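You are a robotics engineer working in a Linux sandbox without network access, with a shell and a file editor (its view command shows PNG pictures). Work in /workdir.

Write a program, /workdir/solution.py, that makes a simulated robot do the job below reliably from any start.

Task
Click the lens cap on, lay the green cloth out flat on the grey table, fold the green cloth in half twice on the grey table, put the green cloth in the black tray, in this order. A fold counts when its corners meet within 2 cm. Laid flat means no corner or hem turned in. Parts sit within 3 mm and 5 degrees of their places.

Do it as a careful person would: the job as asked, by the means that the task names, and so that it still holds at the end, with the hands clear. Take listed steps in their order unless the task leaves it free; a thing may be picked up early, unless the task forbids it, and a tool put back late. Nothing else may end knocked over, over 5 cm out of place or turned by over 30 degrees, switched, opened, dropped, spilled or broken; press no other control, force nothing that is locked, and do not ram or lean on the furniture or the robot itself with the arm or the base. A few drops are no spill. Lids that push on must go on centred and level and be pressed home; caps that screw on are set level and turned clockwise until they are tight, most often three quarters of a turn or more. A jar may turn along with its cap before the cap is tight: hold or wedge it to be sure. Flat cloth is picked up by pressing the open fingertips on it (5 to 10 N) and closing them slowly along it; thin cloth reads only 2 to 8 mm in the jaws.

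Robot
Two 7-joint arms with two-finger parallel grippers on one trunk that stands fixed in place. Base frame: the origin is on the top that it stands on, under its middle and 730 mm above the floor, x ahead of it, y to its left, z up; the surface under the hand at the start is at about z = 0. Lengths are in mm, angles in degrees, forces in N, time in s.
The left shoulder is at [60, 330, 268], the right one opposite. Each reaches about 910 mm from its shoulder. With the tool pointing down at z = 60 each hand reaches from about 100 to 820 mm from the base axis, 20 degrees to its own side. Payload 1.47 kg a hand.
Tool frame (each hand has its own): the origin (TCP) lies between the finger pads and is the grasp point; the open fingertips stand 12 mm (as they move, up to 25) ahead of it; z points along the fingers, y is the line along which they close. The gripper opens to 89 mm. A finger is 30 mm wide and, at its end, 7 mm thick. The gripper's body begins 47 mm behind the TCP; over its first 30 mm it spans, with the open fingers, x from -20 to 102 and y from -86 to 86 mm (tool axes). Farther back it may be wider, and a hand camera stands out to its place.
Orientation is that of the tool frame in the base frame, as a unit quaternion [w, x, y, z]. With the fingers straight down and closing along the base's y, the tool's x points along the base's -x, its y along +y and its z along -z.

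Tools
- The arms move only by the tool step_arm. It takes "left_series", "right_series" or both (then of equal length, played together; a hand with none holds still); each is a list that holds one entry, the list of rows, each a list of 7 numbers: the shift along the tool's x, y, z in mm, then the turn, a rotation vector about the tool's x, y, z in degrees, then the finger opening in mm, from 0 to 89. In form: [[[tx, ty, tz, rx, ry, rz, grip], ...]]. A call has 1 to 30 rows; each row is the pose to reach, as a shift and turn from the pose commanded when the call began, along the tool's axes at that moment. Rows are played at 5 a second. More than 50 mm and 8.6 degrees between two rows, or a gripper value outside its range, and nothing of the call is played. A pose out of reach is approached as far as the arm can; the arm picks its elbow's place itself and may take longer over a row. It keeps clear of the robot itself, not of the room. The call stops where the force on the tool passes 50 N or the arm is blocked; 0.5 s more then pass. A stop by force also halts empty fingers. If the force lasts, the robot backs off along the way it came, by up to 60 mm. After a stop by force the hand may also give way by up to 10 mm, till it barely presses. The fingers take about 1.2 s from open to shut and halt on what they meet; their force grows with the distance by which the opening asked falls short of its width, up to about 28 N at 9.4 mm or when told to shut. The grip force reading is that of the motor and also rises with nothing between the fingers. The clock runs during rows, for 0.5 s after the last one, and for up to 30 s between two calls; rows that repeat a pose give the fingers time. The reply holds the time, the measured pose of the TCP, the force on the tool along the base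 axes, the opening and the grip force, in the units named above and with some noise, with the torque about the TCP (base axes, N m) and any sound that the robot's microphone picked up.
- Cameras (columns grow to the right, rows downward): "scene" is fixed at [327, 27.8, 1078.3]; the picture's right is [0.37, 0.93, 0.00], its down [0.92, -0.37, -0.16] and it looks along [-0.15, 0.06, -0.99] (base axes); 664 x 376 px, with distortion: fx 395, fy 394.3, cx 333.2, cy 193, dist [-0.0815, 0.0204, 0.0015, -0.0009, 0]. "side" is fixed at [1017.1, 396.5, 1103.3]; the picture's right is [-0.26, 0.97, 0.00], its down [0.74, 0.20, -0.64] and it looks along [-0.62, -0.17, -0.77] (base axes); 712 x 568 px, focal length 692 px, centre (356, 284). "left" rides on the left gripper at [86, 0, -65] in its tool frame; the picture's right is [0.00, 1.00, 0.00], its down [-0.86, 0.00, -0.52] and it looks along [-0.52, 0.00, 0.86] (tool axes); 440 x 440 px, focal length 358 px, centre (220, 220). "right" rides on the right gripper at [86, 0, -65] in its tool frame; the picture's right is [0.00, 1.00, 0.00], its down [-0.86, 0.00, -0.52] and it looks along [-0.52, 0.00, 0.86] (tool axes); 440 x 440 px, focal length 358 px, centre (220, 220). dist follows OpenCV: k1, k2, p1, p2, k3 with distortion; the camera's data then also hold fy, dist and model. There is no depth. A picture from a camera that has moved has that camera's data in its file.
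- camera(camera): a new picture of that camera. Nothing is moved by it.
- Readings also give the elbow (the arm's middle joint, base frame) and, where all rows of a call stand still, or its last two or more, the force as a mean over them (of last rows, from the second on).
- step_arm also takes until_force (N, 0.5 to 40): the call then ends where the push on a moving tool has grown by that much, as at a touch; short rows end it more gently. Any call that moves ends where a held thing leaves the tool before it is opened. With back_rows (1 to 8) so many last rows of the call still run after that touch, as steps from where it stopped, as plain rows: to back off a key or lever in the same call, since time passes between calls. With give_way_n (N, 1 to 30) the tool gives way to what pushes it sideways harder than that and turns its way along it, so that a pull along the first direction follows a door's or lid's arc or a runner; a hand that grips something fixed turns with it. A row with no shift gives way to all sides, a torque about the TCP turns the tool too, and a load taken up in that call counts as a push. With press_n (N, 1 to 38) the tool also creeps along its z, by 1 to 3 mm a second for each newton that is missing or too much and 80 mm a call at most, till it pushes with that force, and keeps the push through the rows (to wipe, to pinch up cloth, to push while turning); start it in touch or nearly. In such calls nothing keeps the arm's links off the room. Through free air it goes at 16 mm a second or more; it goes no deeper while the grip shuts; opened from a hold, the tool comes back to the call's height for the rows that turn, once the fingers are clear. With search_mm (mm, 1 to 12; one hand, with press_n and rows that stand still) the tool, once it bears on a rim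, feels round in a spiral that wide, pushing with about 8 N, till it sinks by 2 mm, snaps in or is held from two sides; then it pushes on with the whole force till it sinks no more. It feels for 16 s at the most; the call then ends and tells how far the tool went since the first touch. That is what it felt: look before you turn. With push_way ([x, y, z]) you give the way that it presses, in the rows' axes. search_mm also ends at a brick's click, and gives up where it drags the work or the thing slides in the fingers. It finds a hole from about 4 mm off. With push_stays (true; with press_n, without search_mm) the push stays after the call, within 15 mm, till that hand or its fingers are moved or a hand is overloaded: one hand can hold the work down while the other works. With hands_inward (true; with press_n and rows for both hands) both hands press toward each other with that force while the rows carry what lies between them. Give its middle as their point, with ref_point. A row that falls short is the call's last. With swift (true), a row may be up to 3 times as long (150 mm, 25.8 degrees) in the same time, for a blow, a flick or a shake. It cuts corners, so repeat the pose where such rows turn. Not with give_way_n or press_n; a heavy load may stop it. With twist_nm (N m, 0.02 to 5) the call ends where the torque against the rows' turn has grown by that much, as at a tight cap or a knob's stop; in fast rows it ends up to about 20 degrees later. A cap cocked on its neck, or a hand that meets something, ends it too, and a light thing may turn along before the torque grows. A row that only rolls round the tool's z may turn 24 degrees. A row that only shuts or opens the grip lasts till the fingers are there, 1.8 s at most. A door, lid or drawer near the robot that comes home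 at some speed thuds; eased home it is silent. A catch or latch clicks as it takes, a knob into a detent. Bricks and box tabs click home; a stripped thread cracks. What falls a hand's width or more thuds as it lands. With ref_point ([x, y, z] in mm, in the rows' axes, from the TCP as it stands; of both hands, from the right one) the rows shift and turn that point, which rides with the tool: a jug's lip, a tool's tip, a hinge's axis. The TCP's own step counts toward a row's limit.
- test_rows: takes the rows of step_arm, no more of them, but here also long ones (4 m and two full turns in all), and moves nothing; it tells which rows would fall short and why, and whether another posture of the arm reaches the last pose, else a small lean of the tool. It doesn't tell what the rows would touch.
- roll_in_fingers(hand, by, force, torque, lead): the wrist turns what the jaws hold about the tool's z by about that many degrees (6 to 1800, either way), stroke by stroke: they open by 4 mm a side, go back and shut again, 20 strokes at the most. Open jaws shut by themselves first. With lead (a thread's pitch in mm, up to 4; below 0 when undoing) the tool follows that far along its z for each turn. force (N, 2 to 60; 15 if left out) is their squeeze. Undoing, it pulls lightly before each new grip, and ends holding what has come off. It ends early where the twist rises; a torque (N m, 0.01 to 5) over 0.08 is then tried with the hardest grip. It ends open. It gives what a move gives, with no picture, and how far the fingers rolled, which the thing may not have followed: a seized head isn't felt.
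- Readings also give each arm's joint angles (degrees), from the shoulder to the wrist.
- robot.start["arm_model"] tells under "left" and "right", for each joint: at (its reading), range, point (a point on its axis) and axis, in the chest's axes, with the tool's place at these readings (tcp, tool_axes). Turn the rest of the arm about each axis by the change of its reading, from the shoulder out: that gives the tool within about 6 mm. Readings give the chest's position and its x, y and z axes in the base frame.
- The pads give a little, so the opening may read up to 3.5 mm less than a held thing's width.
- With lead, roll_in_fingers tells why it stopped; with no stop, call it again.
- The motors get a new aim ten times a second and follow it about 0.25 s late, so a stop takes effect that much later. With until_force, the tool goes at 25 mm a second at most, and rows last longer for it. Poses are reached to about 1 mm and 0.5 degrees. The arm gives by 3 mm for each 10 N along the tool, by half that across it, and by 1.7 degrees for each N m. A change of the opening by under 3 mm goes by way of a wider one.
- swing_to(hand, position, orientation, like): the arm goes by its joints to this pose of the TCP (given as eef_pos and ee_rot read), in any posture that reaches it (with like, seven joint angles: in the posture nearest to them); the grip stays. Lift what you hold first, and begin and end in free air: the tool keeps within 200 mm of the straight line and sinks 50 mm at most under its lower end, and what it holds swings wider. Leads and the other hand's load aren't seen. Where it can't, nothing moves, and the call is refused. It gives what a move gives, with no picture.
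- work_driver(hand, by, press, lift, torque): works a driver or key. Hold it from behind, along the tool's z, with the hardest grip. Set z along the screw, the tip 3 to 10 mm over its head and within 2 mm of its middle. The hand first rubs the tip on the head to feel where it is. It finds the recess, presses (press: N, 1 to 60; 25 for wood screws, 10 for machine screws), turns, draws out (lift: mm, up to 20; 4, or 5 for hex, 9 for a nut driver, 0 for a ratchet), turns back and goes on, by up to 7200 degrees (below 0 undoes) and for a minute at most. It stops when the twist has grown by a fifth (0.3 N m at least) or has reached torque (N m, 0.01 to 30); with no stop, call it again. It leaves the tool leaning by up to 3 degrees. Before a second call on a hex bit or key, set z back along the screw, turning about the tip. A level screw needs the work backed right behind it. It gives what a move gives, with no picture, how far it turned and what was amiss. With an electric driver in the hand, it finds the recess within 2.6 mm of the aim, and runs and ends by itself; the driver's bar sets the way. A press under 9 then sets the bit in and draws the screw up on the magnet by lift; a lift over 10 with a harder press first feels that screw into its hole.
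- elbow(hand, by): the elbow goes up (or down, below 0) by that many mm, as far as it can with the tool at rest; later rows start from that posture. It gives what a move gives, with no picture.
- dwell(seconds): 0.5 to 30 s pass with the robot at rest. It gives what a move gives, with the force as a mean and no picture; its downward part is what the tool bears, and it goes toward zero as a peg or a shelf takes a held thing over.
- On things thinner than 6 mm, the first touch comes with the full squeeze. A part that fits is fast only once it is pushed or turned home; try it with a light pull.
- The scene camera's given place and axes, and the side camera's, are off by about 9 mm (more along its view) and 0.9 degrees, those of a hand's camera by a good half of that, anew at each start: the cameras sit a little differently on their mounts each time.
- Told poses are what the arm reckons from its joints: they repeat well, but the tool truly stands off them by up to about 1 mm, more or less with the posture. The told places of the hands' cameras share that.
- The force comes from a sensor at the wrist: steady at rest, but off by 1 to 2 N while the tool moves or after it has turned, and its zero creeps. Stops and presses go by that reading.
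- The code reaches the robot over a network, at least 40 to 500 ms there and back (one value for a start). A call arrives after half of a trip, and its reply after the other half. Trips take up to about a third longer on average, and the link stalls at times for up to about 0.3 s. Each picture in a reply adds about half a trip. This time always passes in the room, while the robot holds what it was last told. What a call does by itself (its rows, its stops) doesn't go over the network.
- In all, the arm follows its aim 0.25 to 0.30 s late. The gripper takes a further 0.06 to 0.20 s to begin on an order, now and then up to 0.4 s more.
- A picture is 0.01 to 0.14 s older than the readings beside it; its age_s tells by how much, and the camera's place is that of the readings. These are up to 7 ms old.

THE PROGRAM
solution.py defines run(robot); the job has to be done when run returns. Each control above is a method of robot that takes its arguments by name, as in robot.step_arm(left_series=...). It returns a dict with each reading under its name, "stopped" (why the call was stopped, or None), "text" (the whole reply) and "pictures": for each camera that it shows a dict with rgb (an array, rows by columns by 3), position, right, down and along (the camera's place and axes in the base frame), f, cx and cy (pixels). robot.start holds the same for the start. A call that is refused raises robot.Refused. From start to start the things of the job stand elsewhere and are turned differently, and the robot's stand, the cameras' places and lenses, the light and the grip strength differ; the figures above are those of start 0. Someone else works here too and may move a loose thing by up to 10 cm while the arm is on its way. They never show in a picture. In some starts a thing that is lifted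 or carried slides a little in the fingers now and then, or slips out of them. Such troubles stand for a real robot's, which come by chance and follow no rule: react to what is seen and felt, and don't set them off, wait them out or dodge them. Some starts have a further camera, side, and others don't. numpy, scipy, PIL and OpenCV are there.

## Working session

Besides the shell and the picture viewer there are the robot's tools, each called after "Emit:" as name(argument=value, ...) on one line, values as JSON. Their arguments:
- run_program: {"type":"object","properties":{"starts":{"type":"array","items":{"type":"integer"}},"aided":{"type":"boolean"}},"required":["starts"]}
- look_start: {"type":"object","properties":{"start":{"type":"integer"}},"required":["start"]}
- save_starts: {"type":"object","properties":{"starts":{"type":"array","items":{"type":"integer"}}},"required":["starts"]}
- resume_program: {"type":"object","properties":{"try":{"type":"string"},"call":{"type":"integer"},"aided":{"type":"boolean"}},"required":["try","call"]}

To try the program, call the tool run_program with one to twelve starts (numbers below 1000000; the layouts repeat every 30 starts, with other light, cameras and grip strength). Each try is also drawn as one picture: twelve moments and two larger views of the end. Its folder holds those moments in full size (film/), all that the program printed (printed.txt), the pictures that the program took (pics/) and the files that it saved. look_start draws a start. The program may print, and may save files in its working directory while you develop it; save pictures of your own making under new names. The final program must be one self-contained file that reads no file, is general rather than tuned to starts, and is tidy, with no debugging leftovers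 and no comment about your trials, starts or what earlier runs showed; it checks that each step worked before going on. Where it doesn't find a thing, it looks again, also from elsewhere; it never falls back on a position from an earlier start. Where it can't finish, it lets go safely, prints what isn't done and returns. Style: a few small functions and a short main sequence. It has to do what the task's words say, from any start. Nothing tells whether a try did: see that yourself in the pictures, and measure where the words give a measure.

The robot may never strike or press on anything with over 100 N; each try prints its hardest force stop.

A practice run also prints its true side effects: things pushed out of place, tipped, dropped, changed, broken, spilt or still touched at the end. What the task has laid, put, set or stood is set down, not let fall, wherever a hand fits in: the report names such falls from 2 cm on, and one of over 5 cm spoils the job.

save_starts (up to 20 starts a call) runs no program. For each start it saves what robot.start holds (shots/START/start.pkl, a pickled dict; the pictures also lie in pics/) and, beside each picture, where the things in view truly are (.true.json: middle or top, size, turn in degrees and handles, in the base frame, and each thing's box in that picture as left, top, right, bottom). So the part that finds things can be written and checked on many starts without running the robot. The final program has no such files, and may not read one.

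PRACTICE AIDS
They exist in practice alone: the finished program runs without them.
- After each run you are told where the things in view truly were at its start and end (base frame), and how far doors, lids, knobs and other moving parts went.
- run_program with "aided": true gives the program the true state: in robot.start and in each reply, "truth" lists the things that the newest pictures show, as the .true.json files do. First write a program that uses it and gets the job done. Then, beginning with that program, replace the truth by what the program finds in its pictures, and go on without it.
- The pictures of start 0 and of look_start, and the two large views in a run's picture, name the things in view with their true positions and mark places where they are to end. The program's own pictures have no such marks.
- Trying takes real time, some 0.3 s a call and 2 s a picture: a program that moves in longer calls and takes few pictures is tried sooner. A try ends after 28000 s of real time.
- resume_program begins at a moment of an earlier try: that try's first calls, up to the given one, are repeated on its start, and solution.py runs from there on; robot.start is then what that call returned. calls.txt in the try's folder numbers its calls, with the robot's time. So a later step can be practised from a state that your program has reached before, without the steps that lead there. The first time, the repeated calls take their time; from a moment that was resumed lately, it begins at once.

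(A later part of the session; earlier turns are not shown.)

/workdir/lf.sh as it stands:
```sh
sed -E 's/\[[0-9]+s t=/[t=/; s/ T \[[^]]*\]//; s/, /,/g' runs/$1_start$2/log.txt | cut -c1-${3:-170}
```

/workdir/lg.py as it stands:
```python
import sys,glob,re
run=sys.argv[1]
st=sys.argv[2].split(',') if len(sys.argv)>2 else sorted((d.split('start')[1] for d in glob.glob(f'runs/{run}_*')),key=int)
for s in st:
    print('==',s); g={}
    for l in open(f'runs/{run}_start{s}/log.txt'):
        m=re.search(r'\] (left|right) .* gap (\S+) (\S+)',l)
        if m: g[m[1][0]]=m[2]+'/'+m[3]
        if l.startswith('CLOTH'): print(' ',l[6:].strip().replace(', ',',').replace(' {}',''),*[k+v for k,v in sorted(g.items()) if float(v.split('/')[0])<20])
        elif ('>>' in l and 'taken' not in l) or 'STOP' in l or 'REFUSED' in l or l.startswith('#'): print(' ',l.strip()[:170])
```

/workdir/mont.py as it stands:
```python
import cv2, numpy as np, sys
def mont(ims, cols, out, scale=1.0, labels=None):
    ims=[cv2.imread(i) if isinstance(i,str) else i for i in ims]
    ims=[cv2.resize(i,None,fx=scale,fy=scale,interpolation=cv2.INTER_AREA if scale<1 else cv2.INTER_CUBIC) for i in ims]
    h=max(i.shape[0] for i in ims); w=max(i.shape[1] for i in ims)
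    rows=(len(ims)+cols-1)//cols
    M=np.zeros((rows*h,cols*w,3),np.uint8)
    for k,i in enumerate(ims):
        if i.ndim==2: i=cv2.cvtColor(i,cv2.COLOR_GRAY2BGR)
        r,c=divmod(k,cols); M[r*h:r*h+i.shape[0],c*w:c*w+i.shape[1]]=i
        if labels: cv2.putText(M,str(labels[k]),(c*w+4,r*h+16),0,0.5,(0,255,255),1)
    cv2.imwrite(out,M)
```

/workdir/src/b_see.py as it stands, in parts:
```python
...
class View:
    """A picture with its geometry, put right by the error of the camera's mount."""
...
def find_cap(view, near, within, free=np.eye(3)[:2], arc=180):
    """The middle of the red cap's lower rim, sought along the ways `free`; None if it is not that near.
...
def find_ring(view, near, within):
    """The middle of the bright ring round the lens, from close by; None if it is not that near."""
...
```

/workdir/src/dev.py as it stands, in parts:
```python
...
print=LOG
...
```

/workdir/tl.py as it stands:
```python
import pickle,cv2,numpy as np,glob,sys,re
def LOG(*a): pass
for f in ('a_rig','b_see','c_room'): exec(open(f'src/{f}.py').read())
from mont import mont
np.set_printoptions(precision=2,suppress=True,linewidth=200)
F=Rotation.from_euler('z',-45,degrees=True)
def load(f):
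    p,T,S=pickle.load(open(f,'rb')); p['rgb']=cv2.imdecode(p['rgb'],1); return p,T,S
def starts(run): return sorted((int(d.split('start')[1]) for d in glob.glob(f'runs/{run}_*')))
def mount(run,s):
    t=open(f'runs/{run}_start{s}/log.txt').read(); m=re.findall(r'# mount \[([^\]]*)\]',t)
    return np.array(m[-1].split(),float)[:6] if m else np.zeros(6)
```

Emit:
run_program(starts=[2,3,7,15,23,26,8,9,10,12,20,21], aided=true)

```text
start 2: the program ran to its end; ended at 112 s after 84 calls; force stops 0; side effects: none; picture: runs/025_start2/film.png
truly, at the start (base frame, mm): camera lens middle [137.0, 234.0, 30.0], turned 94.0 degrees; lens cap middle [374.0, 422.0, 8.0], turned -143.0 degrees; green cloth middle [446.0, 238.0, 25.0], its own corners [[374.0, 218.0, 5.0], [443.0, 260.0, 5.0], [595.0, 261.0, 5.0], [385.0, 235.0, 5.0]], 25% lying open; cloth tray top [472.0, 227.0, 4.0], turned 45.0 degrees; black tray middle [472.0, 227.0, 15.0], turned 45.0 degrees
truly, at the end (base frame, mm): camera lens middle [137.0, 233.0, 30.0], turned 94.0 degrees; lens cap middle [137.0, 233.0, 60.0], turned 163.0 degrees; green cloth middle [446.0, 238.0, 25.0], its own corners [[374.0, 218.0, 5.0], [443.0, 260.0, 5.0], [595.0, 261.0, 5.0], [385.0, 235.0, 5.0]], 25% lying open; cloth tray top [472.0, 227.0, 4.0], turned 45.0 degrees; black tray middle [472.0, 227.0, 15.0], turned 45.0 degrees

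start 3: the program ran to its end; ended at 84 s after 62 calls; force stops 0; side effects: none; picture: runs/025_start3/film.png
truly, at the start (base frame, mm): camera lens middle [186.0, 83.0, 30.0], turned -47.0 degrees; lens cap middle [314.0, 503.0, 8.0], turned -145.0 degrees; green cloth middle [449.0, 235.0, 25.0], its own corners [[372.0, 208.0, 5.0], [446.0, 255.0, 5.0], [590.0, 257.0, 29.0], [398.0, 262.0, 5.0]], 22% lying open; grey table top [-7.0, 35.0, 0.0], turned 45.0 degrees; cloth tray top [438.0, 199.0, 4.0], turned 44.0 degrees; black tray middle [438.0, 199.0, 15.0], turned 44.0 degrees
truly, at the end (base frame, mm): camera lens middle [186.0, 83.0, 30.0], turned -47.0 degrees; lens cap middle [186.0, 83.0, 60.0], turned 106.0 degrees; green cloth middle [449.0, 235.0, 25.0], its own corners [[372.0, 208.0, 5.0], [446.0, 255.0, 5.0], [590.0, 257.0, 29.0], [398.0, 262.0, 5.0]], 22% lying open; grey table top [-7.0, 35.0, 0.0], turned 45.0 degrees; cloth tray top [438.0, 199.0, 4.0], turned 44.0 degrees; black tray middle [438.0, 199.0, 15.0], turned 44.0 degrees

start 7: the program ran to its end; ended at 95 s after 71 calls; force stops 0; side effects: none; picture: runs/025_start7/film.png
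truly, at the start (base frame, mm): camera lens middle [171.0, 305.0, 30.0], turned -41.0 degrees; lens cap middle [273.0, 527.0, 8.0], turned 51.0 degrees; green cloth middle [458.0, 231.0, 25.0], its own corners [[367.0, 200.0, 5.0], [463.0, 249.0, 5.0], [588.0, 288.0, 1.0], [487.0, 166.0, 5.0]], 24% lying open; grey table top [-7.0, 35.0, 0.0], turned 45.0 degrees; cloth tray top [386.0, 167.0, 4.0], turned 42.0 degrees
truly, at the end (base frame, mm): camera lens middle [171.0, 306.0, 30.0], turned -41.0 degrees; lens cap middle [171.0, 306.0, 60.0], turned -5.0 degrees; green cloth middle [458.0, 231.0, 25.0], its own corners [[367.0, 200.0, 5.0], [463.0, 249.0, 5.0], [588.0, 288.0, 1.0], [487.0, 166.0, 5.0]], 24% lying open; grey table top [-7.0, 35.0, 0.0], turned 45.0 degrees; cloth tray top [386.0, 167.0, 4.0], turned 42.0 degrees; black tray middle [386.0, 167.0, 15.0], turned 42.0 degrees

start 15: the program ran to its end; ended at 119 s after 82 calls; force stops 0; side effects: none; picture: runs/025_start15/film.png
truly, at the start (base frame, mm): camera lens middle [49.0, 194.0, 30.0], turned -86.0 degrees; lens cap middle [240.0, 444.0, 8.0], turned 15.0 degrees; green cloth middle [452.0, 233.0, 29.0], its own corners [[370.0, 206.0, 5.0], [444.0, 262.0, 5.0], [595.0, 292.0, 1.0], [387.0, 235.0, 58.0]], 20% lying open; grey table top [-7.0, 35.0, 0.0], turned 45.0 degrees; cloth tray top [343.0, 182.0, 4.0], turned 51.0 degrees; black tray middle [343.0, 182.0, 15.0], turned 51.0 degrees
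truly, at the end (base frame, mm): camera lens middle [49.0, 194.0, 30.0], turned -87.0 degrees; lens cap middle [49.0, 194.0, 60.0], turned -139.0 degrees; green cloth middle [452.0, 233.0, 29.0], its own corners [[370.0, 206.0, 5.0], [444.0, 262.0, 5.0], [595.0, 292.0, 1.0], [387.0, 235.0, 58.0]], 20% lying open; grey table top [-7.0, 35.0, 0.0], turned 45.0 degrees; cloth tray top [343.0, 182.0, 4.0], turned 51.0 degrees; black tray middle [343.0, 182.0, 15.0], turned 51.0 degrees

start 23: the program ran to its end; ended at 115 s after 83 calls; force stops 0; side effects: none; picture: runs/025_start23/film.png
truly, at the start (base frame, mm): camera lens middle [159.0, 272.0, 30.0], turned -2.0 degrees; lens cap middle [322.0, 463.0, 8.0], turned 13.0 degrees; green cloth middle [453.0, 236.0, 28.0], its own corners [[377.0, 220.0, 5.0], [462.0, 255.0, 5.0], [595.0, 277.0, 1.0], [418.0, 263.0, 14.0]], 20% lying open; cloth tray top [355.0, 171.0, 4.0], turned 39.0 degrees; black tray middle [355.0, 171.0, 15.0], turned 39.0 degrees
truly, at the end (base frame, mm): camera lens middle [160.0, 272.0, 30.0], turned -2.0 degrees; lens cap middle [160.0, 272.0, 60.0], turned -39.0 degrees; green cloth middle [453.0, 236.0, 28.0], its own corners [[377.0, 220.0, 5.0], [462.0, 255.0, 5.0], [595.0, 277.0, 1.0], [418.0, 263.0, 14.0]], 20% lying open; cloth tray top [355.0, 171.0, 4.0], turned 39.0 degrees; black tray middle [355.0, 171.0, 15.0], turned 39.0 degrees

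start 26: the program ran to its end; ended at 59 s after 42 calls; force stops 0; side effects: none; picture: runs/025_start26/film.png
truly, at the start (base frame, mm): camera lens middle [177.0, 300.0, 30.0], turned 140.0 degrees; lens cap middle [280.0, 427.0, 8.0], turned 42.0 degrees; green cloth middle [445.0, 240.0, 24.0], its own corners [[374.0, 210.0, 5.0], [454.0, 249.0, 5.0], [589.0, 261.0, 25.0], [371.0, 279.0, 5.0]], 26% lying open; grey table top [-7.0, 35.0, 0.0], turned 45.0 degrees; cloth tray top [448.0, 193.0, 4.0], turned 44.0 degrees; black tray middle [448.0, 193.0, 15.0], turned 44.0 degrees
truly, at the end (base frame, mm): camera lens middle [177.0, 301.0, 30.0], turned 140.0 degrees; lens cap middle [177.0, 301.0, 60.0], turned 1.0 degrees; green cloth middle [445.0, 240.0, 24.0], its own corners [[374.0, 210.0, 5.0], [454.0, 249.0, 5.0], [589.0, 261.0, 25.0], [371.0, 279.0, 5.0]], 26% lying open; grey table top [-7.0, 35.0, 0.0], turned 45.0 degrees; cloth tray top [448.0, 193.0, 4.0], turned 44.0 degrees; black tray middle [448.0, 193.0, 15.0], turned 44.0 degrees

start 8: the program ran to its end; ended at 72 s after 42 calls; force stops 0; side effects: none; picture: runs/025_start8/film.png
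truly, at the start (base frame, mm): camera lens middle [260.0, 355.0, 30.0], turned -161.0 degrees; lens cap middle [309.0, 463.0, 8.0], turned -56.0 degrees; green cloth middle [450.0, 232.0, 26.0], its own corners [[360.0, 198.0, 5.0], [459.0, 242.0, 5.0], [585.0, 254.0, 35.0], [389.0, 267.0, 5.0]], 22% lying open; cloth tray top [425.0, 212.0, 4.0], turned 33.0 degrees; black tray middle [425.0, 212.0, 15.0], turned 33.0 degrees
truly, at the end (base frame, mm): camera lens middle [261.0, 356.0, 30.0], turned -161.0 degrees; lens cap middle [261.0, 356.0, 60.0], turned -75.0 degrees; green cloth middle [450.0, 232.0, 26.0], its own corners [[360.0, 198.0, 5.0], [459.0, 242.0, 5.0], [585.0, 254.0, 35.0], [389.0, 267.0, 5.0]], 22% lying open; grey table top [-7.0, 35.0, 0.0], turned 45.0 degrees; cloth tray top [425.0, 212.0, 4.0], turned 33.0 degrees; black tray middle [425.0, 212.0, 15.0], turned 33.0 degrees

start 9: the program ran to its end; ended at 148 s after 102 calls; force stops 0; side effects: none; picture: runs/025_start9/film.png
truly, at the start (base frame, mm): camera lens middle [154.0, 232.0, 30.0], turned -57.0 degrees; lens cap middle [249.0, 471.0, 8.0], turned -161.0 degrees; green cloth middle [450.0, 236.0, 26.0], its own corners [[372.0, 215.0, 5.0], [445.0, 259.0, 5.0], [589.0, 267.0, 14.0], [400.0, 263.0, 5.0]], 21% lying open; grey table top [-7.0, 35.0, 0.0], turned 45.0 degrees; cloth tray top [435.0, 194.0, 4.0], turned 51.0 degrees; black tray middle [435.0, 194.0, 15.0], turned 51.0 degrees
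truly, at the end (base frame, mm): camera lens middle [156.0, 232.0, 30.0], turned -57.0 degrees; lens cap middle [156.0, 232.0, 60.0], turned 125.0 degrees; green cloth middle [450.0, 236.0, 26.0], its own corners [[372.0, 215.0, 5.0], [445.0, 259.0, 5.0], [589.0, 267.0, 14.0], [400.0, 263.0, 5.0]], 21% lying open; grey table top [-7.0, 35.0, 0.0], turned 45.0 degrees; cloth tray top [435.0, 194.0, 4.0], turned 51.0 degrees; black tray middle [435.0, 194.0, 15.0], turned 51.0 degrees

start 10: the program ran to its end; ended at 114 s after 83 calls; force stops 0; side effects: none; picture: runs/025_start10/film.png
truly, at the start (base frame, mm): camera lens middle [209.0, 336.0, 30.0], turned 54.0 degrees; lens cap middle [269.0, 408.0, 8.0], turned 105.0 degrees; green cloth middle [447.0, 239.0, 24.0], its own corners [[378.0, 220.0, 5.0], [447.0, 257.0, 5.0], [589.0, 248.0, 5.0], [379.0, 260.0, 5.0]], 26% lying open; grey table top [-7.0, 35.0, 0.0], turned 45.0 degrees; cloth tray top [474.0, 219.0, 4.0], turned 40.0 degrees; black tray middle [474.0, 219.0, 15.0], turned 40.0 degrees
truly, at the end (base frame, mm): camera lens middle [209.0, 336.0, 30.0], turned 54.0 degrees; lens cap middle [209.0, 336.0, 60.0], turned 83.0 degrees; green cloth middle [447.0, 239.0, 24.0], its own corners [[378.0, 220.0, 5.0], [447.0, 257.0, 5.0], [589.0, 248.0, 5.0], [379.0, 260.0, 5.0]], 26% lying open; grey table top [-7.0, 35.0, 0.0], turned 45.0 degrees; cloth tray top [474.0, 219.0, 4.0], turned 40.0 degrees; black tray middle [474.0, 219.0, 15.0], turned 40.0 degrees

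start 12: the program ran to its end; ended at 57 s after 42 calls; force stops 0; side effects: none; picture: runs/025_start12/film.png
truly, at the start (base frame, mm): camera lens middle [194.0, 183.0, 30.0], turned -93.0 degrees; lens cap middle [292.0, 359.0, 8.0], turned -45.0 degrees; green cloth middle [446.0, 242.0, 24.0], its own corners [[375.0, 216.0, 5.0], [446.0, 256.0, 5.0], [587.0, 258.0, 5.0], [378.0, 275.0, 5.0]], 26% lying open; grey table top [-7.0, 35.0, 0.0], turned 45.0 degrees; cloth tray top [463.0, 224.0, 4.0], turned 51.0 degrees; black tray middle [463.0, 224.0, 15.0], turned 51.0 degrees
truly, at the end (base frame, mm): camera lens middle [194.0, 183.0, 30.0], turned -93.0 degrees; lens cap middle [194.0, 183.0, 60.0], turned -102.0 degrees; green cloth middle [446.0, 242.0, 24.0], its own corners [[375.0, 216.0, 5.0], [446.0, 256.0, 5.0], [587.0, 258.0, 5.0], [378.0, 275.0, 5.0]], 26% lying open; grey table top [-7.0, 35.0, 0.0], turned 45.0 degrees; cloth tray top [463.0, 224.0, 4.0], turned 51.0 degrees; black tray middle [463.0, 224.0, 15.0], turned 51.0 degrees

start 20: the program ran to its end; ended at 61 s after 43 calls; force stops 0; side effects: none; picture: runs/025_start20/film.png
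truly, at the start (base frame, mm): camera lens middle [133.0, 199.0, 30.0], turned 17.0 degrees; lens cap middle [211.0, 384.0, 8.0], turned 46.0 degrees; green cloth middle [449.0, 232.0, 28.0], its own corners [[376.0, 218.0, 5.0], [456.0, 248.0, 5.0], [577.0, 241.0, 27.0], [397.0, 246.0, 21.0]], 19% lying open; grey table top [-7.0, 35.0, 0.0], turned 45.0 degrees; cloth tray top [418.0, 222.0, 4.0], turned 40.0 degrees; black tray middle [418.0, 222.0, 15.0], turned 40.0 degrees
truly, at the end (base frame, mm): camera lens middle [133.0, 198.0, 30.0], turned 17.0 degrees; lens cap middle [133.0, 198.0, 60.0], turned -37.0 degrees; green cloth middle [449.0, 232.0, 28.0], its own corners [[376.0, 218.0, 5.0], [456.0, 248.0, 5.0], [577.0, 241.0, 27.0], [397.0, 246.0, 21.0]], 19% lying open; cloth tray top [418.0, 222.0, 4.0], turned 40.0 degrees; black tray middle [418.0, 222.0, 15.0], turned 40.0 degrees

start 21: the program ran to its end; ended at 58 s after 45 calls; force stops 0; side effects: none; picture: runs/025_start21/film.png
truly, at the start (base frame, mm): camera lens middle [262.0, 355.0, 30.0], turned -33.0 degrees; lens cap middle [159.0, 257.0, 8.0], turned -20.0 degrees; green cloth middle [450.0, 234.0, 26.0], its own corners [[376.0, 218.0, 5.0], [448.0, 253.0, 5.0], [588.0, 263.0, 18.0], [392.0, 277.0, 5.0]], 21% lying open; grey table top [-7.0, 35.0, 0.0], turned 45.0 degrees; cloth tray top [398.0, 208.0, 4.0], turned 54.0 degrees; black tray middle [398.0, 208.0, 15.0], turned 54.0 degrees
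truly, at the end (base frame, mm): camera lens middle [263.0, 355.0, 30.0], turned -33.0 degrees; lens cap middle [266.0, 355.0, 64.0], turned 69.0 degrees; green cloth middle [450.0, 234.0, 26.0], its own corners [[376.0, 218.0, 5.0], [448.0, 253.0, 5.0], [588.0, 263.0, 18.0], [392.0, 277.0, 5.0]], 21% lying open; grey table top [-7.0, 35.0, 0.0], turned 45.0 degrees; cloth tray top [398.0, 208.0, 4.0], turned 54.0 degrees; black tray middle [398.0, 208.0, 15.0], turned 54.0 degrees
```

```bash
cd /workdir && python3 lg.py 025 | grep -E "==|centre|Trying|snap|left the" | cut -c1-110; bash lf.sh 025 21 400 | tail -18
```

```text
== 2
  # centre [-1.  -1.7 -9.9] [ 0.2 -0.   0.3] 0 3.5
  # centre [-0.4 -1.  -4.4] [ 0.1 -0.  -0.5] 0 3.5
  # centre [-0.6  0.2 -0.9] [ 0.1 -0.  -0.5] 0 3.5
  # capped False None {'name': 'lens cap', 'centre': [142.0, 228.0, 64.0], 'size': [55.0, 55.0, 16.0], 'yaw': 
  49  >> stopped in row 1 (left hand): the held thing left the tool; the commanded pose is now the measured on
  # Trying again: the cap didn't click
  # centre [ -0.1   1.9 -12.3] [ 1.  -0.1 -0.6] 0 0
  # centre [-0.1  0.8 -7.5] [ 0.9 -0.1 -0.9] 0 0
  # centre [ 0.   0.4 -3. ] [ 0.8 -0.1 -0.5] 0 0
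  # centre [ 0.1 -0.5 -0.6] [ 1.2 -0.1 -0.4] 0 0
  75  >> heard: snap
  # capped [262.2960437   71.61748919  49.40956319] [262.33795709  71.90483116  43.40956319] {'name': 'lens ca
== 3
  # Trying again: the cap is not in the fingers
  # centre [  1.9  -0.9 -10.9] [ 0.1 -0.  -0.5] 0 0
  # centre [-0.8  0.6 -6.2] [-0.   0.  -0.5] 0 0
  # centre [ 0.1  0.9 -1.6] [-0.2  0.1 -0.4] 0 0
  59  >> heard: snap
  # capped [189.79791424 -74.05509196  50.43207968] [189.90929593 -73.75312011  44.43207968] {'name': 'lens ca
== 7
  # centre [ -5.6   2.  -11.5] [ 2.8  1.9 -0.5] 0 -3.5
  # centre [ 2.8  2.8 -5.7] None 0 -3.5
  # centre [-0.  -0.6 -1. ] None 0 -3.5
  # Trying again: the cap has tilted in the fingers
  # centre [ -2.6  -2.9 -11.7] [ 2.5  1.6 -0. ] 0 0
  # centre [ 2.4  2.6 -6.6] None 0 0
  # centre [-2.8 -1.5 -0.6] [ 1.9  1.3 -0.1] 0 0
  # centre [-0.  -0.  -0.5] [ 2.3  1.5 -0.1] 0 0
  62  >> heard: snap
  # capped [340.72450674  94.43313198  47.44754285] [340.44562306  94.68604059  41.44754285] {'name': 'lens ca
== 8
  # centre [  1.   -2.3 -11. ] [ 1.1  1.5 -0.6] 0 2.5
  # centre [ 0.7  0.4 -5.9] [ 1.   1.3 -0.8] 0 2.5
  # centre [-0.5  0.  -1.7] [ 1.   1.4 -0.5] 0 2.5
  39  >> heard: snap
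  # capped [435.93451352  71.83725433  50.43280488] [435.4967652   72.1073429   44.43280488] {'name': 'lens ca
== 9
  # centre [-1.2 -2.8 -9.7] [ 0.7 -0.   0.1] 1 3.5
  # centre [ 0.9  0.6 -4.4] [ 0.5 -0.   0.2] 1 3.5
  # centre [-0.4 -0.8 -0.8] [ 0.7 -0.  -0.2] 1 3.5
  # capped [272.00704646  56.1509509   48.23018778] [272.88098441  60.22565178  42.23018778] {'name': 'lens ca
  # Trying again: the cap didn't click
  67  >> stopped in row 11 (left hand): the held thing left the tool; the commanded pose is now the measured o
  # Trying again: the left hand is held up
  # centre [ -0.9  -0.5 -11.1] [ 0.8  0.  -0.2] 0 0
  # centre [ 1.7  0.7 -6.8] None 0 0
  # centre [-1.3  0.4 -2.2] [ 1.1  0.  -0. ] 0 0
  # centre [-0.2 -0.5  0.2] [ 0.7  0.  -0.3] 0 0
  93  >> heard: snap
  # capped [273.41691499  58.10643019  49.23740177] [273.48279633  58.4861933   43.23740177] {'name': 'lens ca
== 10
  # centre [  2.6  -2.6 -10.7] [-0.2 -0.2 -0.5] 0 3.5
  # centre [-0.1  0.1 -5.7] [-0.3 -0.3 -0.8] 0 3.5
  # centre [-0.1  0.  -1.4] [-0.1 -0.2 -0.4] 0 3.5
  # capped False None {'name': 'lens cap', 'centre': [215.0, 336.0, 64.0], 'size': [55.0, 55.0, 16.0], 'yaw': 
  # Trying again: the cap didn't click
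  # centre [ -1.3   0.6 -10.3] [-0.2 -0.3 -0.2] 0 0
  # centre [-0.9  0.7 -6.2] [-0.4 -0.5  0.1] 0 0
  # centre [-0.5  0.1 -1.8] [-0.1 -0.1 -0.1] 0 0
  74  >> heard: snap
  # capped [384.90666445  93.13301175  49.14747064] [384.59149983  93.36255734  43.14747064] {'name': 'lens ca
== 12
  # centre [  1.3   2.9 -11. ] [-1.7  0.1  0.5] 0 -3.5
  # centre [-0.1  0.6 -5. ] [-1.9  0.1  0. ] 0 -3.5
  # centre [-0.   0.9 -2.2] [-1.8  0.1  0.5] 0 -3.5
  39  >> heard: snap
  # capped [264.80655353  -4.80564488  47.82254756] [264.90155691  -4.67126383  41.82254756] {'name': 'lens ca
== 15
  29  >> stopped in row 10 (left hand): the held thing left the tool; the commanded pose is now the measured o
  # Trying again: the left hand is held up
  # Trying again: the cap is not in the fingers
  # centre [  1.8   1.7 -10.7] [-0.4  0.5 -0.2] 0 0
  # centre [ 0.2  0.9 -5.5] None 0 0
  # centre [ 0.  -0.3 -2.2] [-0.2  0.2  0.3] 0 0
  73  >> heard: snap
  # capped [174.41235128 101.14394349  51.83453617] [174.64642045 101.16652216  45.83453617] {'name': 'lens ca
== 20
  # centre [  1.1   3.3 -11.2] [ 0.3 -0.1 -0.2] 0 -3.5
  # centre [ 0.3  1.  -6.5] [-0.   0.  -0.1] 0 -3.5
  # centre [-0.1  0.6 -1.5] [-0.2  0.1 -0.2] 0 -3.5
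  40  >> heard: snap
  # capped [233.78065629  49.90817348  47.48487594] [233.99873195  50.1551747   41.48487594] {'name': 'lens ca
== 21
  # centre [  2.   -1.9 -12. ] [1.3 1.7 0.5] 0 5
  # centre [ 0.8 -0.2 -6.7] [1.5 1.9 0.2] 0 5
  # centre [-1.   0.4 -2.4] [1.4 1.8 0.5] 0 5
  # centre [ 0.5  0.2 -0.8] [1.4 1.8 0.3] 0 5
  # capped [436.83135031  67.50145757  49.17027091] [436.41423811  67.96979882  43.17027091] {'name': 'lens ca
== 23
  # centre [ 0.1 -2.3 -8.4] [-0.5 -0.1 -2.3] 2 2.5
  # centre [ 0.   1.  -3.3] [-0.4 -0.1 -2.3] 2 2.5
  # centre [ 0.2 -0.2 -1.9] [-0.5 -0.1 -2.3] 2 2.5
  # capped False None {'name': 'lens cap', 'centre': [166.0, 268.0, 64.0], 'size': [55.0, 55.0, 16.0], 'yaw': 
  # Trying again: the cap didn't click
  # centre [ 0.2  1.4 -9.9] [-0.1 -0.  -0.2] 0 0
  # centre [-0.4  0.8 -4.7] [-0.2 -0.1 -0.3] 0 0
  # centre [ 0.4  0.3 -1.2] [-0.1 -0.  -0.3] 0 0
  74  >> heard: snap
  # capped [305.86834226  75.02004488  50.92900472] [305.88971765  75.24008336  44.92900472] {'name': 'lens ca
== 26
  # centre [-2.2  2.  -9.8] [ 0.3  0.2 -0.2] 0 -3.5
  # centre [-0.3  1.9 -5.6] None 0 -3.5
  # centre [-0.4 -0.5  0.1] [ 0.7  0.4 -0.5] 0 -3.5
  39  >> heard: snap
  # capped [338.35916781  84.41754595  50.65960643] [338.17112793  84.79075789  44.65960643] {'name': 'lens ca
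31 [t=41.4] left [442.4,60.2,91.4] F [0.3,1.4,0.2] gap 54.8 27.5 q [-13,-9,6,151,1,69,-1] E [278,182,566] 
32 cam left
# centre [-1.   0.4 -2.4] [1.4 1.8 0.5] 0 5
33 [t=42.6] left [441.0,60.2,90.0] F [0.4,1.1,0.2] gap 54.8 27.5 q [-13,-9,6,152,1,69,-1] E [278,182,566] 
34 cam left
# centre [ 0.5  0.2 -0.8] [1.4 1.8 0.3] 0 5
35 [t=44.5] left [441.2,59.8,86.0] F [0.9,2.5,3.2] gap 54.8 28.4 q [-13,-8,6,152,1,68,-1] E [282,180,565] {'press_n': 6}
36 [t=46.1] left [441.7,60.2,83.4] F [0.7,2.7,8.1] gap 54.8 28.2 q [-13,-8,6,152,1,68,-1] E [284,180,565] {'press_n': 10}
37 [t=47.9] left [441.7,60.2,81.1] F [0.5,1.3,0.4] gap 73.5 0.1 q [-13,-7,6,152,1,67,-1] E [286,178,565] 
38 [t=48.8] left [440.7,60.8,109.0] F [0.8,0.9,0.0] gap 73.5 0.2 q [-13,-12,6,151,1,73,-1] E [265,192,566] 
39 [t=50.6] left [441.0,60.5,109.6] F [0.6,1.1,0.2] gap 0.0 22.2 q [-13,-12,6,150,1,73,-1] E [265,192,566] 
40 [t=52.3] left [441.4,60.4,100.6] F [0.5,1.6,0.8] gap 0.0 22.7 q [-13,-10,6,151,1,71,-1] E [271,187,566] {'press_n': 6}
41 [t=53.9] left [441.7,60.0,99.8] F [-2.3,5.2,19.8] gap 0.0 21.8 q [-13,-10,6,151,1,71,-1] E [273,187,566] {'press_n': 22}
42 [t=55.5] left [442.4,59.3,99.8] F [-5.7,7.6,35.3] gap 0.0 22.1 q [-13,-10,6,150,1,71,-1] E [274,185,566] {'press_n': 36}
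43 [t=56.4] left [440.6,61.0,115.2] F [0.5,1.2,0.4] gap 0.0 22.5 q [-12,-13,6,150,1,74,-1] E [261,194,565] 
44 [t=58.2] left [476.7,32.7,161.5] F [0.6,1.2,0.2] gap 0.0 22.1 q [-12,-8,6,137,0,84,0] E [281,181,565] 
45 cam left
# capped [436.83135031  67.50145757  49.17027091] [436.41423811  67.96979882  43.17027091] {'name': 'lens cap','centre': [266.0,355.0,64.0],'size': [55.0,55.0,16.0],'yaw': 69.0,'tilt': 9,'foot_top_z': [51.0,78.0]} {'name': 'camera lens','centre': [263.0,355.0,30.0],'size': [56.0,56.0,60.0],'yaw': -33.0,'tilt': 0,'foot_top_z': [0.0,60.0]}
```

```bash
cd /workdir && bash lf.sh 025 3 | sed -n 28,42p; bash lf.sh 025 15 | grep -B9 "not in the"; bash lf.sh 025 2 | grep -B8 -A3 "held thing"; cat > t10.py <<'E'
from tl import *
ims=[];lab=[]
for d in sorted(glob.glob('runs/025_*')+glob.glob('runs/024_*')):
    run,s=d[5:8],int(d.split('start')[1]); t=open(d+'/log.txt').read()
    for n in re.findall(r'(\d+) cam left\n# capped',t):
        p,T,S=load(f'{d}/p{int(n):03d}_left.pkl'); v=View(p,F,mount(run,s))
        ring=find_ring(v,F.apply(T['camera lens']['centre']),20)
        if ring is None: print(run,s,n,'no ring',T['lens cap']['tilt']); continue
        c=find_cap(v,ring+(0,0,6),30,np.eye(3)); print(run,s,n,None if c is None else c-ring-(0,0,6),find_cap.last,T['lens cap']['tilt'])
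    for n in re.findall(r'(\d+) cam left\n# centre \[[^\]]*\] None',t)[:1]:
        p,T,S=load(f'{d}/p{int(n):03d}_left.pkl'); ims.append(cv2.resize(p['rgb'][170:330,110:350,::-1],None,fx=2,fy=2)); lab.append(f'{s} {n}')
ims=ims[:16]
cv2.imwrite('v/a.png',np.vstack([np.hstack(ims[i:i+4]) for i in (0,4,8)]))
E
python3 t10.py
```

```text
21 cam left
22  >> every row is in reach
23 [t=33.4] left [578.1,133.6,102.6] F [0.6,-0.6,0.6] gap 74.0 0.0 q [-19,0,-15,137,0,67,0] E [329,179,561] 
24 cam left
25 [t=34.8] left [578.1,133.1,50.0] F [0.2,-0.6,0.7] gap 74.0 0.0 q [-19,8,-15,139,3,58,-2] E [366,162,550] 
26 [t=36.3] left [578.6,133.6,28.8] F [0.0,0.0,0.0] gap 74.0 0.1 q [-19,11,-15,140,4,54,-3] E [378,156,545] {'until_force': 4}
27 [t=37.7] left [578.6,133.5,28.7] F [0.0,0.0,0.0] gap 40.0 0.2 q [-19,11,-15,140,4,54,-3] E [378,156,545] 
28 [t=39.7] left [578.6,133.5,28.7] F [-0.1,0.1,-0.1] gap 74.0 0.0 q [-19,11,-15,140,4,54,-3] E [378,156,545] 
29 [t=40.9] left [578.8,134.4,102.9] F [0.1,-0.0,-0.5] gap 74.0 0.0 q [-19,0,-16,137,0,67,0] E [329,180,561] 
# Trying again: the cap is not in the fingers
30 [t=42.4] left [513.7,23.3,515.6] F [-0.5,0.8,-0.2] gap 74.0 0.1 q [-10,-34,0,101,0,101,0] E [180,260,541] {'hand': 'left'}
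31 cam left
# lens [232. -63.   0.] 0.19 0.04
32 [t=45.2] left [301.9,-100.1,514.4] F [-0.4,0.7,-0.1] gap 74.0 0.0 q [40,-34,0,101,0,101,0] E [265,309,541] {'hand': 'left'}
33 cam left
40 cam left
41  >> every row is in reach
42 [t=64.6] left [475.3,53.3,103.0] F [0.2,-0.4,-0.2] gap 73.9 0.0 q [-4,-9,3,148,-10,69,-14] E [280,184,566] 
43 cam left
44 [t=66.1] left [475.5,52.9,48.9] F [-0.1,-0.2,0.2] gap 73.9 0.0 q [-5,1,3,150,-12,59,-12] E [317,152,560] 
45 [t=67.7] left [475.5,52.5,27.4] F [0.1,-0.1,-0.2] gap 73.9 0.0 q [-5,4,3,151,-13,54,-11] E [332,141,556] {'until_force': 4}
46 [t=69.2] left [476.0,51.9,28.5] F [0.5,0.5,2.8] gap 40.0 0.3 q [-5,4,3,151,-13,54,-11] E [331,141,556] 
47 [t=71.2] left [476.0,52.0,27.4] F [-0.5,0.2,-0.1] gap 73.9 0.1 q [-5,4,3,151,-13,54,-11] E [331,141,556] 
48 [t=72.3] left [476.0,52.3,102.1] F [0.2,-0.2,0.1] gap 73.9 0.1 q [-4,-9,3,149,-11,68,-14] E [280,184,566] 
# Trying again: the cap is not in the fingers
43 cam left
# capped False None {'name': 'lens cap','centre': [142.0,228.0,64.0],'size': [55.0,55.0,16.0],'yaw': 151.0,'tilt': 16,'foot_top_z': [47.0,82.0]} {'name': 'camera lens','c
44 [t=59.5] left [261.9,63.8,109.9] F [-0.4,0.2,-0.1] gap 73.6 0.1 q [28,-32,25,165,10,78,-10] E [220,295,541] 
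45 [t=61.1] left [261.8,63.1,84.7] F [-0.2,-0.2,-0.3] gap 73.6 0.1 q [27,-28,27,167,11,71,-10] E [224,274,549] {'until_force': 4}
46 [t=62.6] left [261.8,63.0,84.8] F [0.3,-0.1,0.3] gap 54.7 27.7 q [27,-28,27,167,11,71,-9] E [224,274,549] 
47 [t=63.4] left [261.8,62.4,100.8] F [-0.1,-0.2,-0.3] gap 54.7 28.0 q [28,-31,26,166,10,76,-10] E [221,289,544] 
48 [t=66.6] left [564.6,35.2,101.1] F [0.2,0.2,-0.3] gap 39.6 0.0 q [-12,10,-5,127,1,75,-1] E [365,139,547] 
49 [t=67.4] left [564.4,35.2,101.3] F [0.2,0.1,-0.1] gap 39.6 0.0 q [-12,10,-5,127,1,75,-1] E [365,139,547] {'until_force': 5}
49  >> stopped in row 1 (left hand): the held thing left the tool; the commanded pose is now the measured one
50 [t=69.7] left [564.3,35.3,101.0] F [0.1,-0.1,0.1] gap 73.6 0.0 q [-12,10,-5,127,1,75,-1] E [365,139,547] 
# Trying again: the cap didn't click
51 [t=71.3] left [514.3,23.7,514.2] F [0.1,-0.1,0.5] gap 73.6 0.0 q [-8,-34,-1,102,0,101,1] E [180,262,541] {'hand': 'left'}
024 1 42 [ 0.76 -0.58  0.66] (np.float64(0.35), 90) 0
024 15 44 [-0.61 -0.5   0.59] (np.float64(0.24), 86) 0
024 16 44 [-0.03 -1.17  0.89] (np.float64(0.17), 84) 0
024 19 44 [ 0.89 -1.4   1.5 ] (np.float64(0.34), 81) 0
024 2 142 [-0.06 -0.99  0.8 ] (np.float64(0.2), 84) 0
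024 24 42 [ 0.02 -1.1   0.81] (np.float64(0.33), 92) 0
024 25 42 [-0.05  0.31 -0.23] (np.float64(0.31), 79) 0
024 4 42 [ 0.39 -0.    0.24] (np.float64(0.32), 88) 0
024 5 44 [-0.27 -2.73  3.26] (np.float64(0.45), 86) 0
024 6 59 [-0.13 -0.39  0.36] (np.float64(0.24), 86) 0
025 10 43 no ring 15
025 10 83 [ 0.94 -0.69  0.89] (np.float64(0.26), 86) 0
025 12 42 [-0.06 -0.82  0.89] (np.float64(0.46), 86) 0
025 15 82 [-0.16 -0.05  0.12] (np.float64(0.26), 85) 0
025 2 43 no ring 16
025 2 84 [-0.1  -1.31  1.2 ] (np.float64(0.3), 83) 0
025 20 43 [-0.51 -1.39  1.41] (np.float64(0.45), 87) 0
025 21 45 None (np.float64(1.51), 84) 9
025 23 43 no ring 17
025 23 83 [ 0.16 -0.54  0.5 ] (np.float64(0.22), 84) 0
025 26 42 [ 0.49 -0.79  0.62] (np.float64(0.29), 86) 0
025 3 62 [-0.32 -0.94  0.83] (np.float64(0.31), 85) 0
025 7 71 [ 0.68 -0.79  0.9 ] (np.float64(0.29), 87) 0
025 8 42 [ 1.33 -0.91  1.23] (np.float64(0.4), 86) 0
025 9 43 None (np.float64(2.31), 88) 14
025 9 102 [ 0.05 -0.53  0.24] (np.float64(0.45), 89) 0Traceback (most recent call last):
  File "/workdir/t10.py", line 13, in <module>
    cv2.imwrite('v/a.png',np.vstack([np.hstack(ims[i:i+4]) for i in (0,4,8)]))
                          ~~~~~~~~~^^^^^^^^^^^^^^^^^^^^^^^^^^^^^^^^^^^^^^^^^^
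    return _nx.concatenate(arrs, 0, dtype=dtype, casting=casting)
           ~~~~~~~~~~~~~~~^^^^^^^^^^^^^^^^^^^^^^^^^^^^^^^^^^^^^^^
ValueError: all the input array dimensions except for the concatenation axis must match exactly, but along dimension 1, the array at index 0 has size 1920 and the array at index 2 has size 960
```

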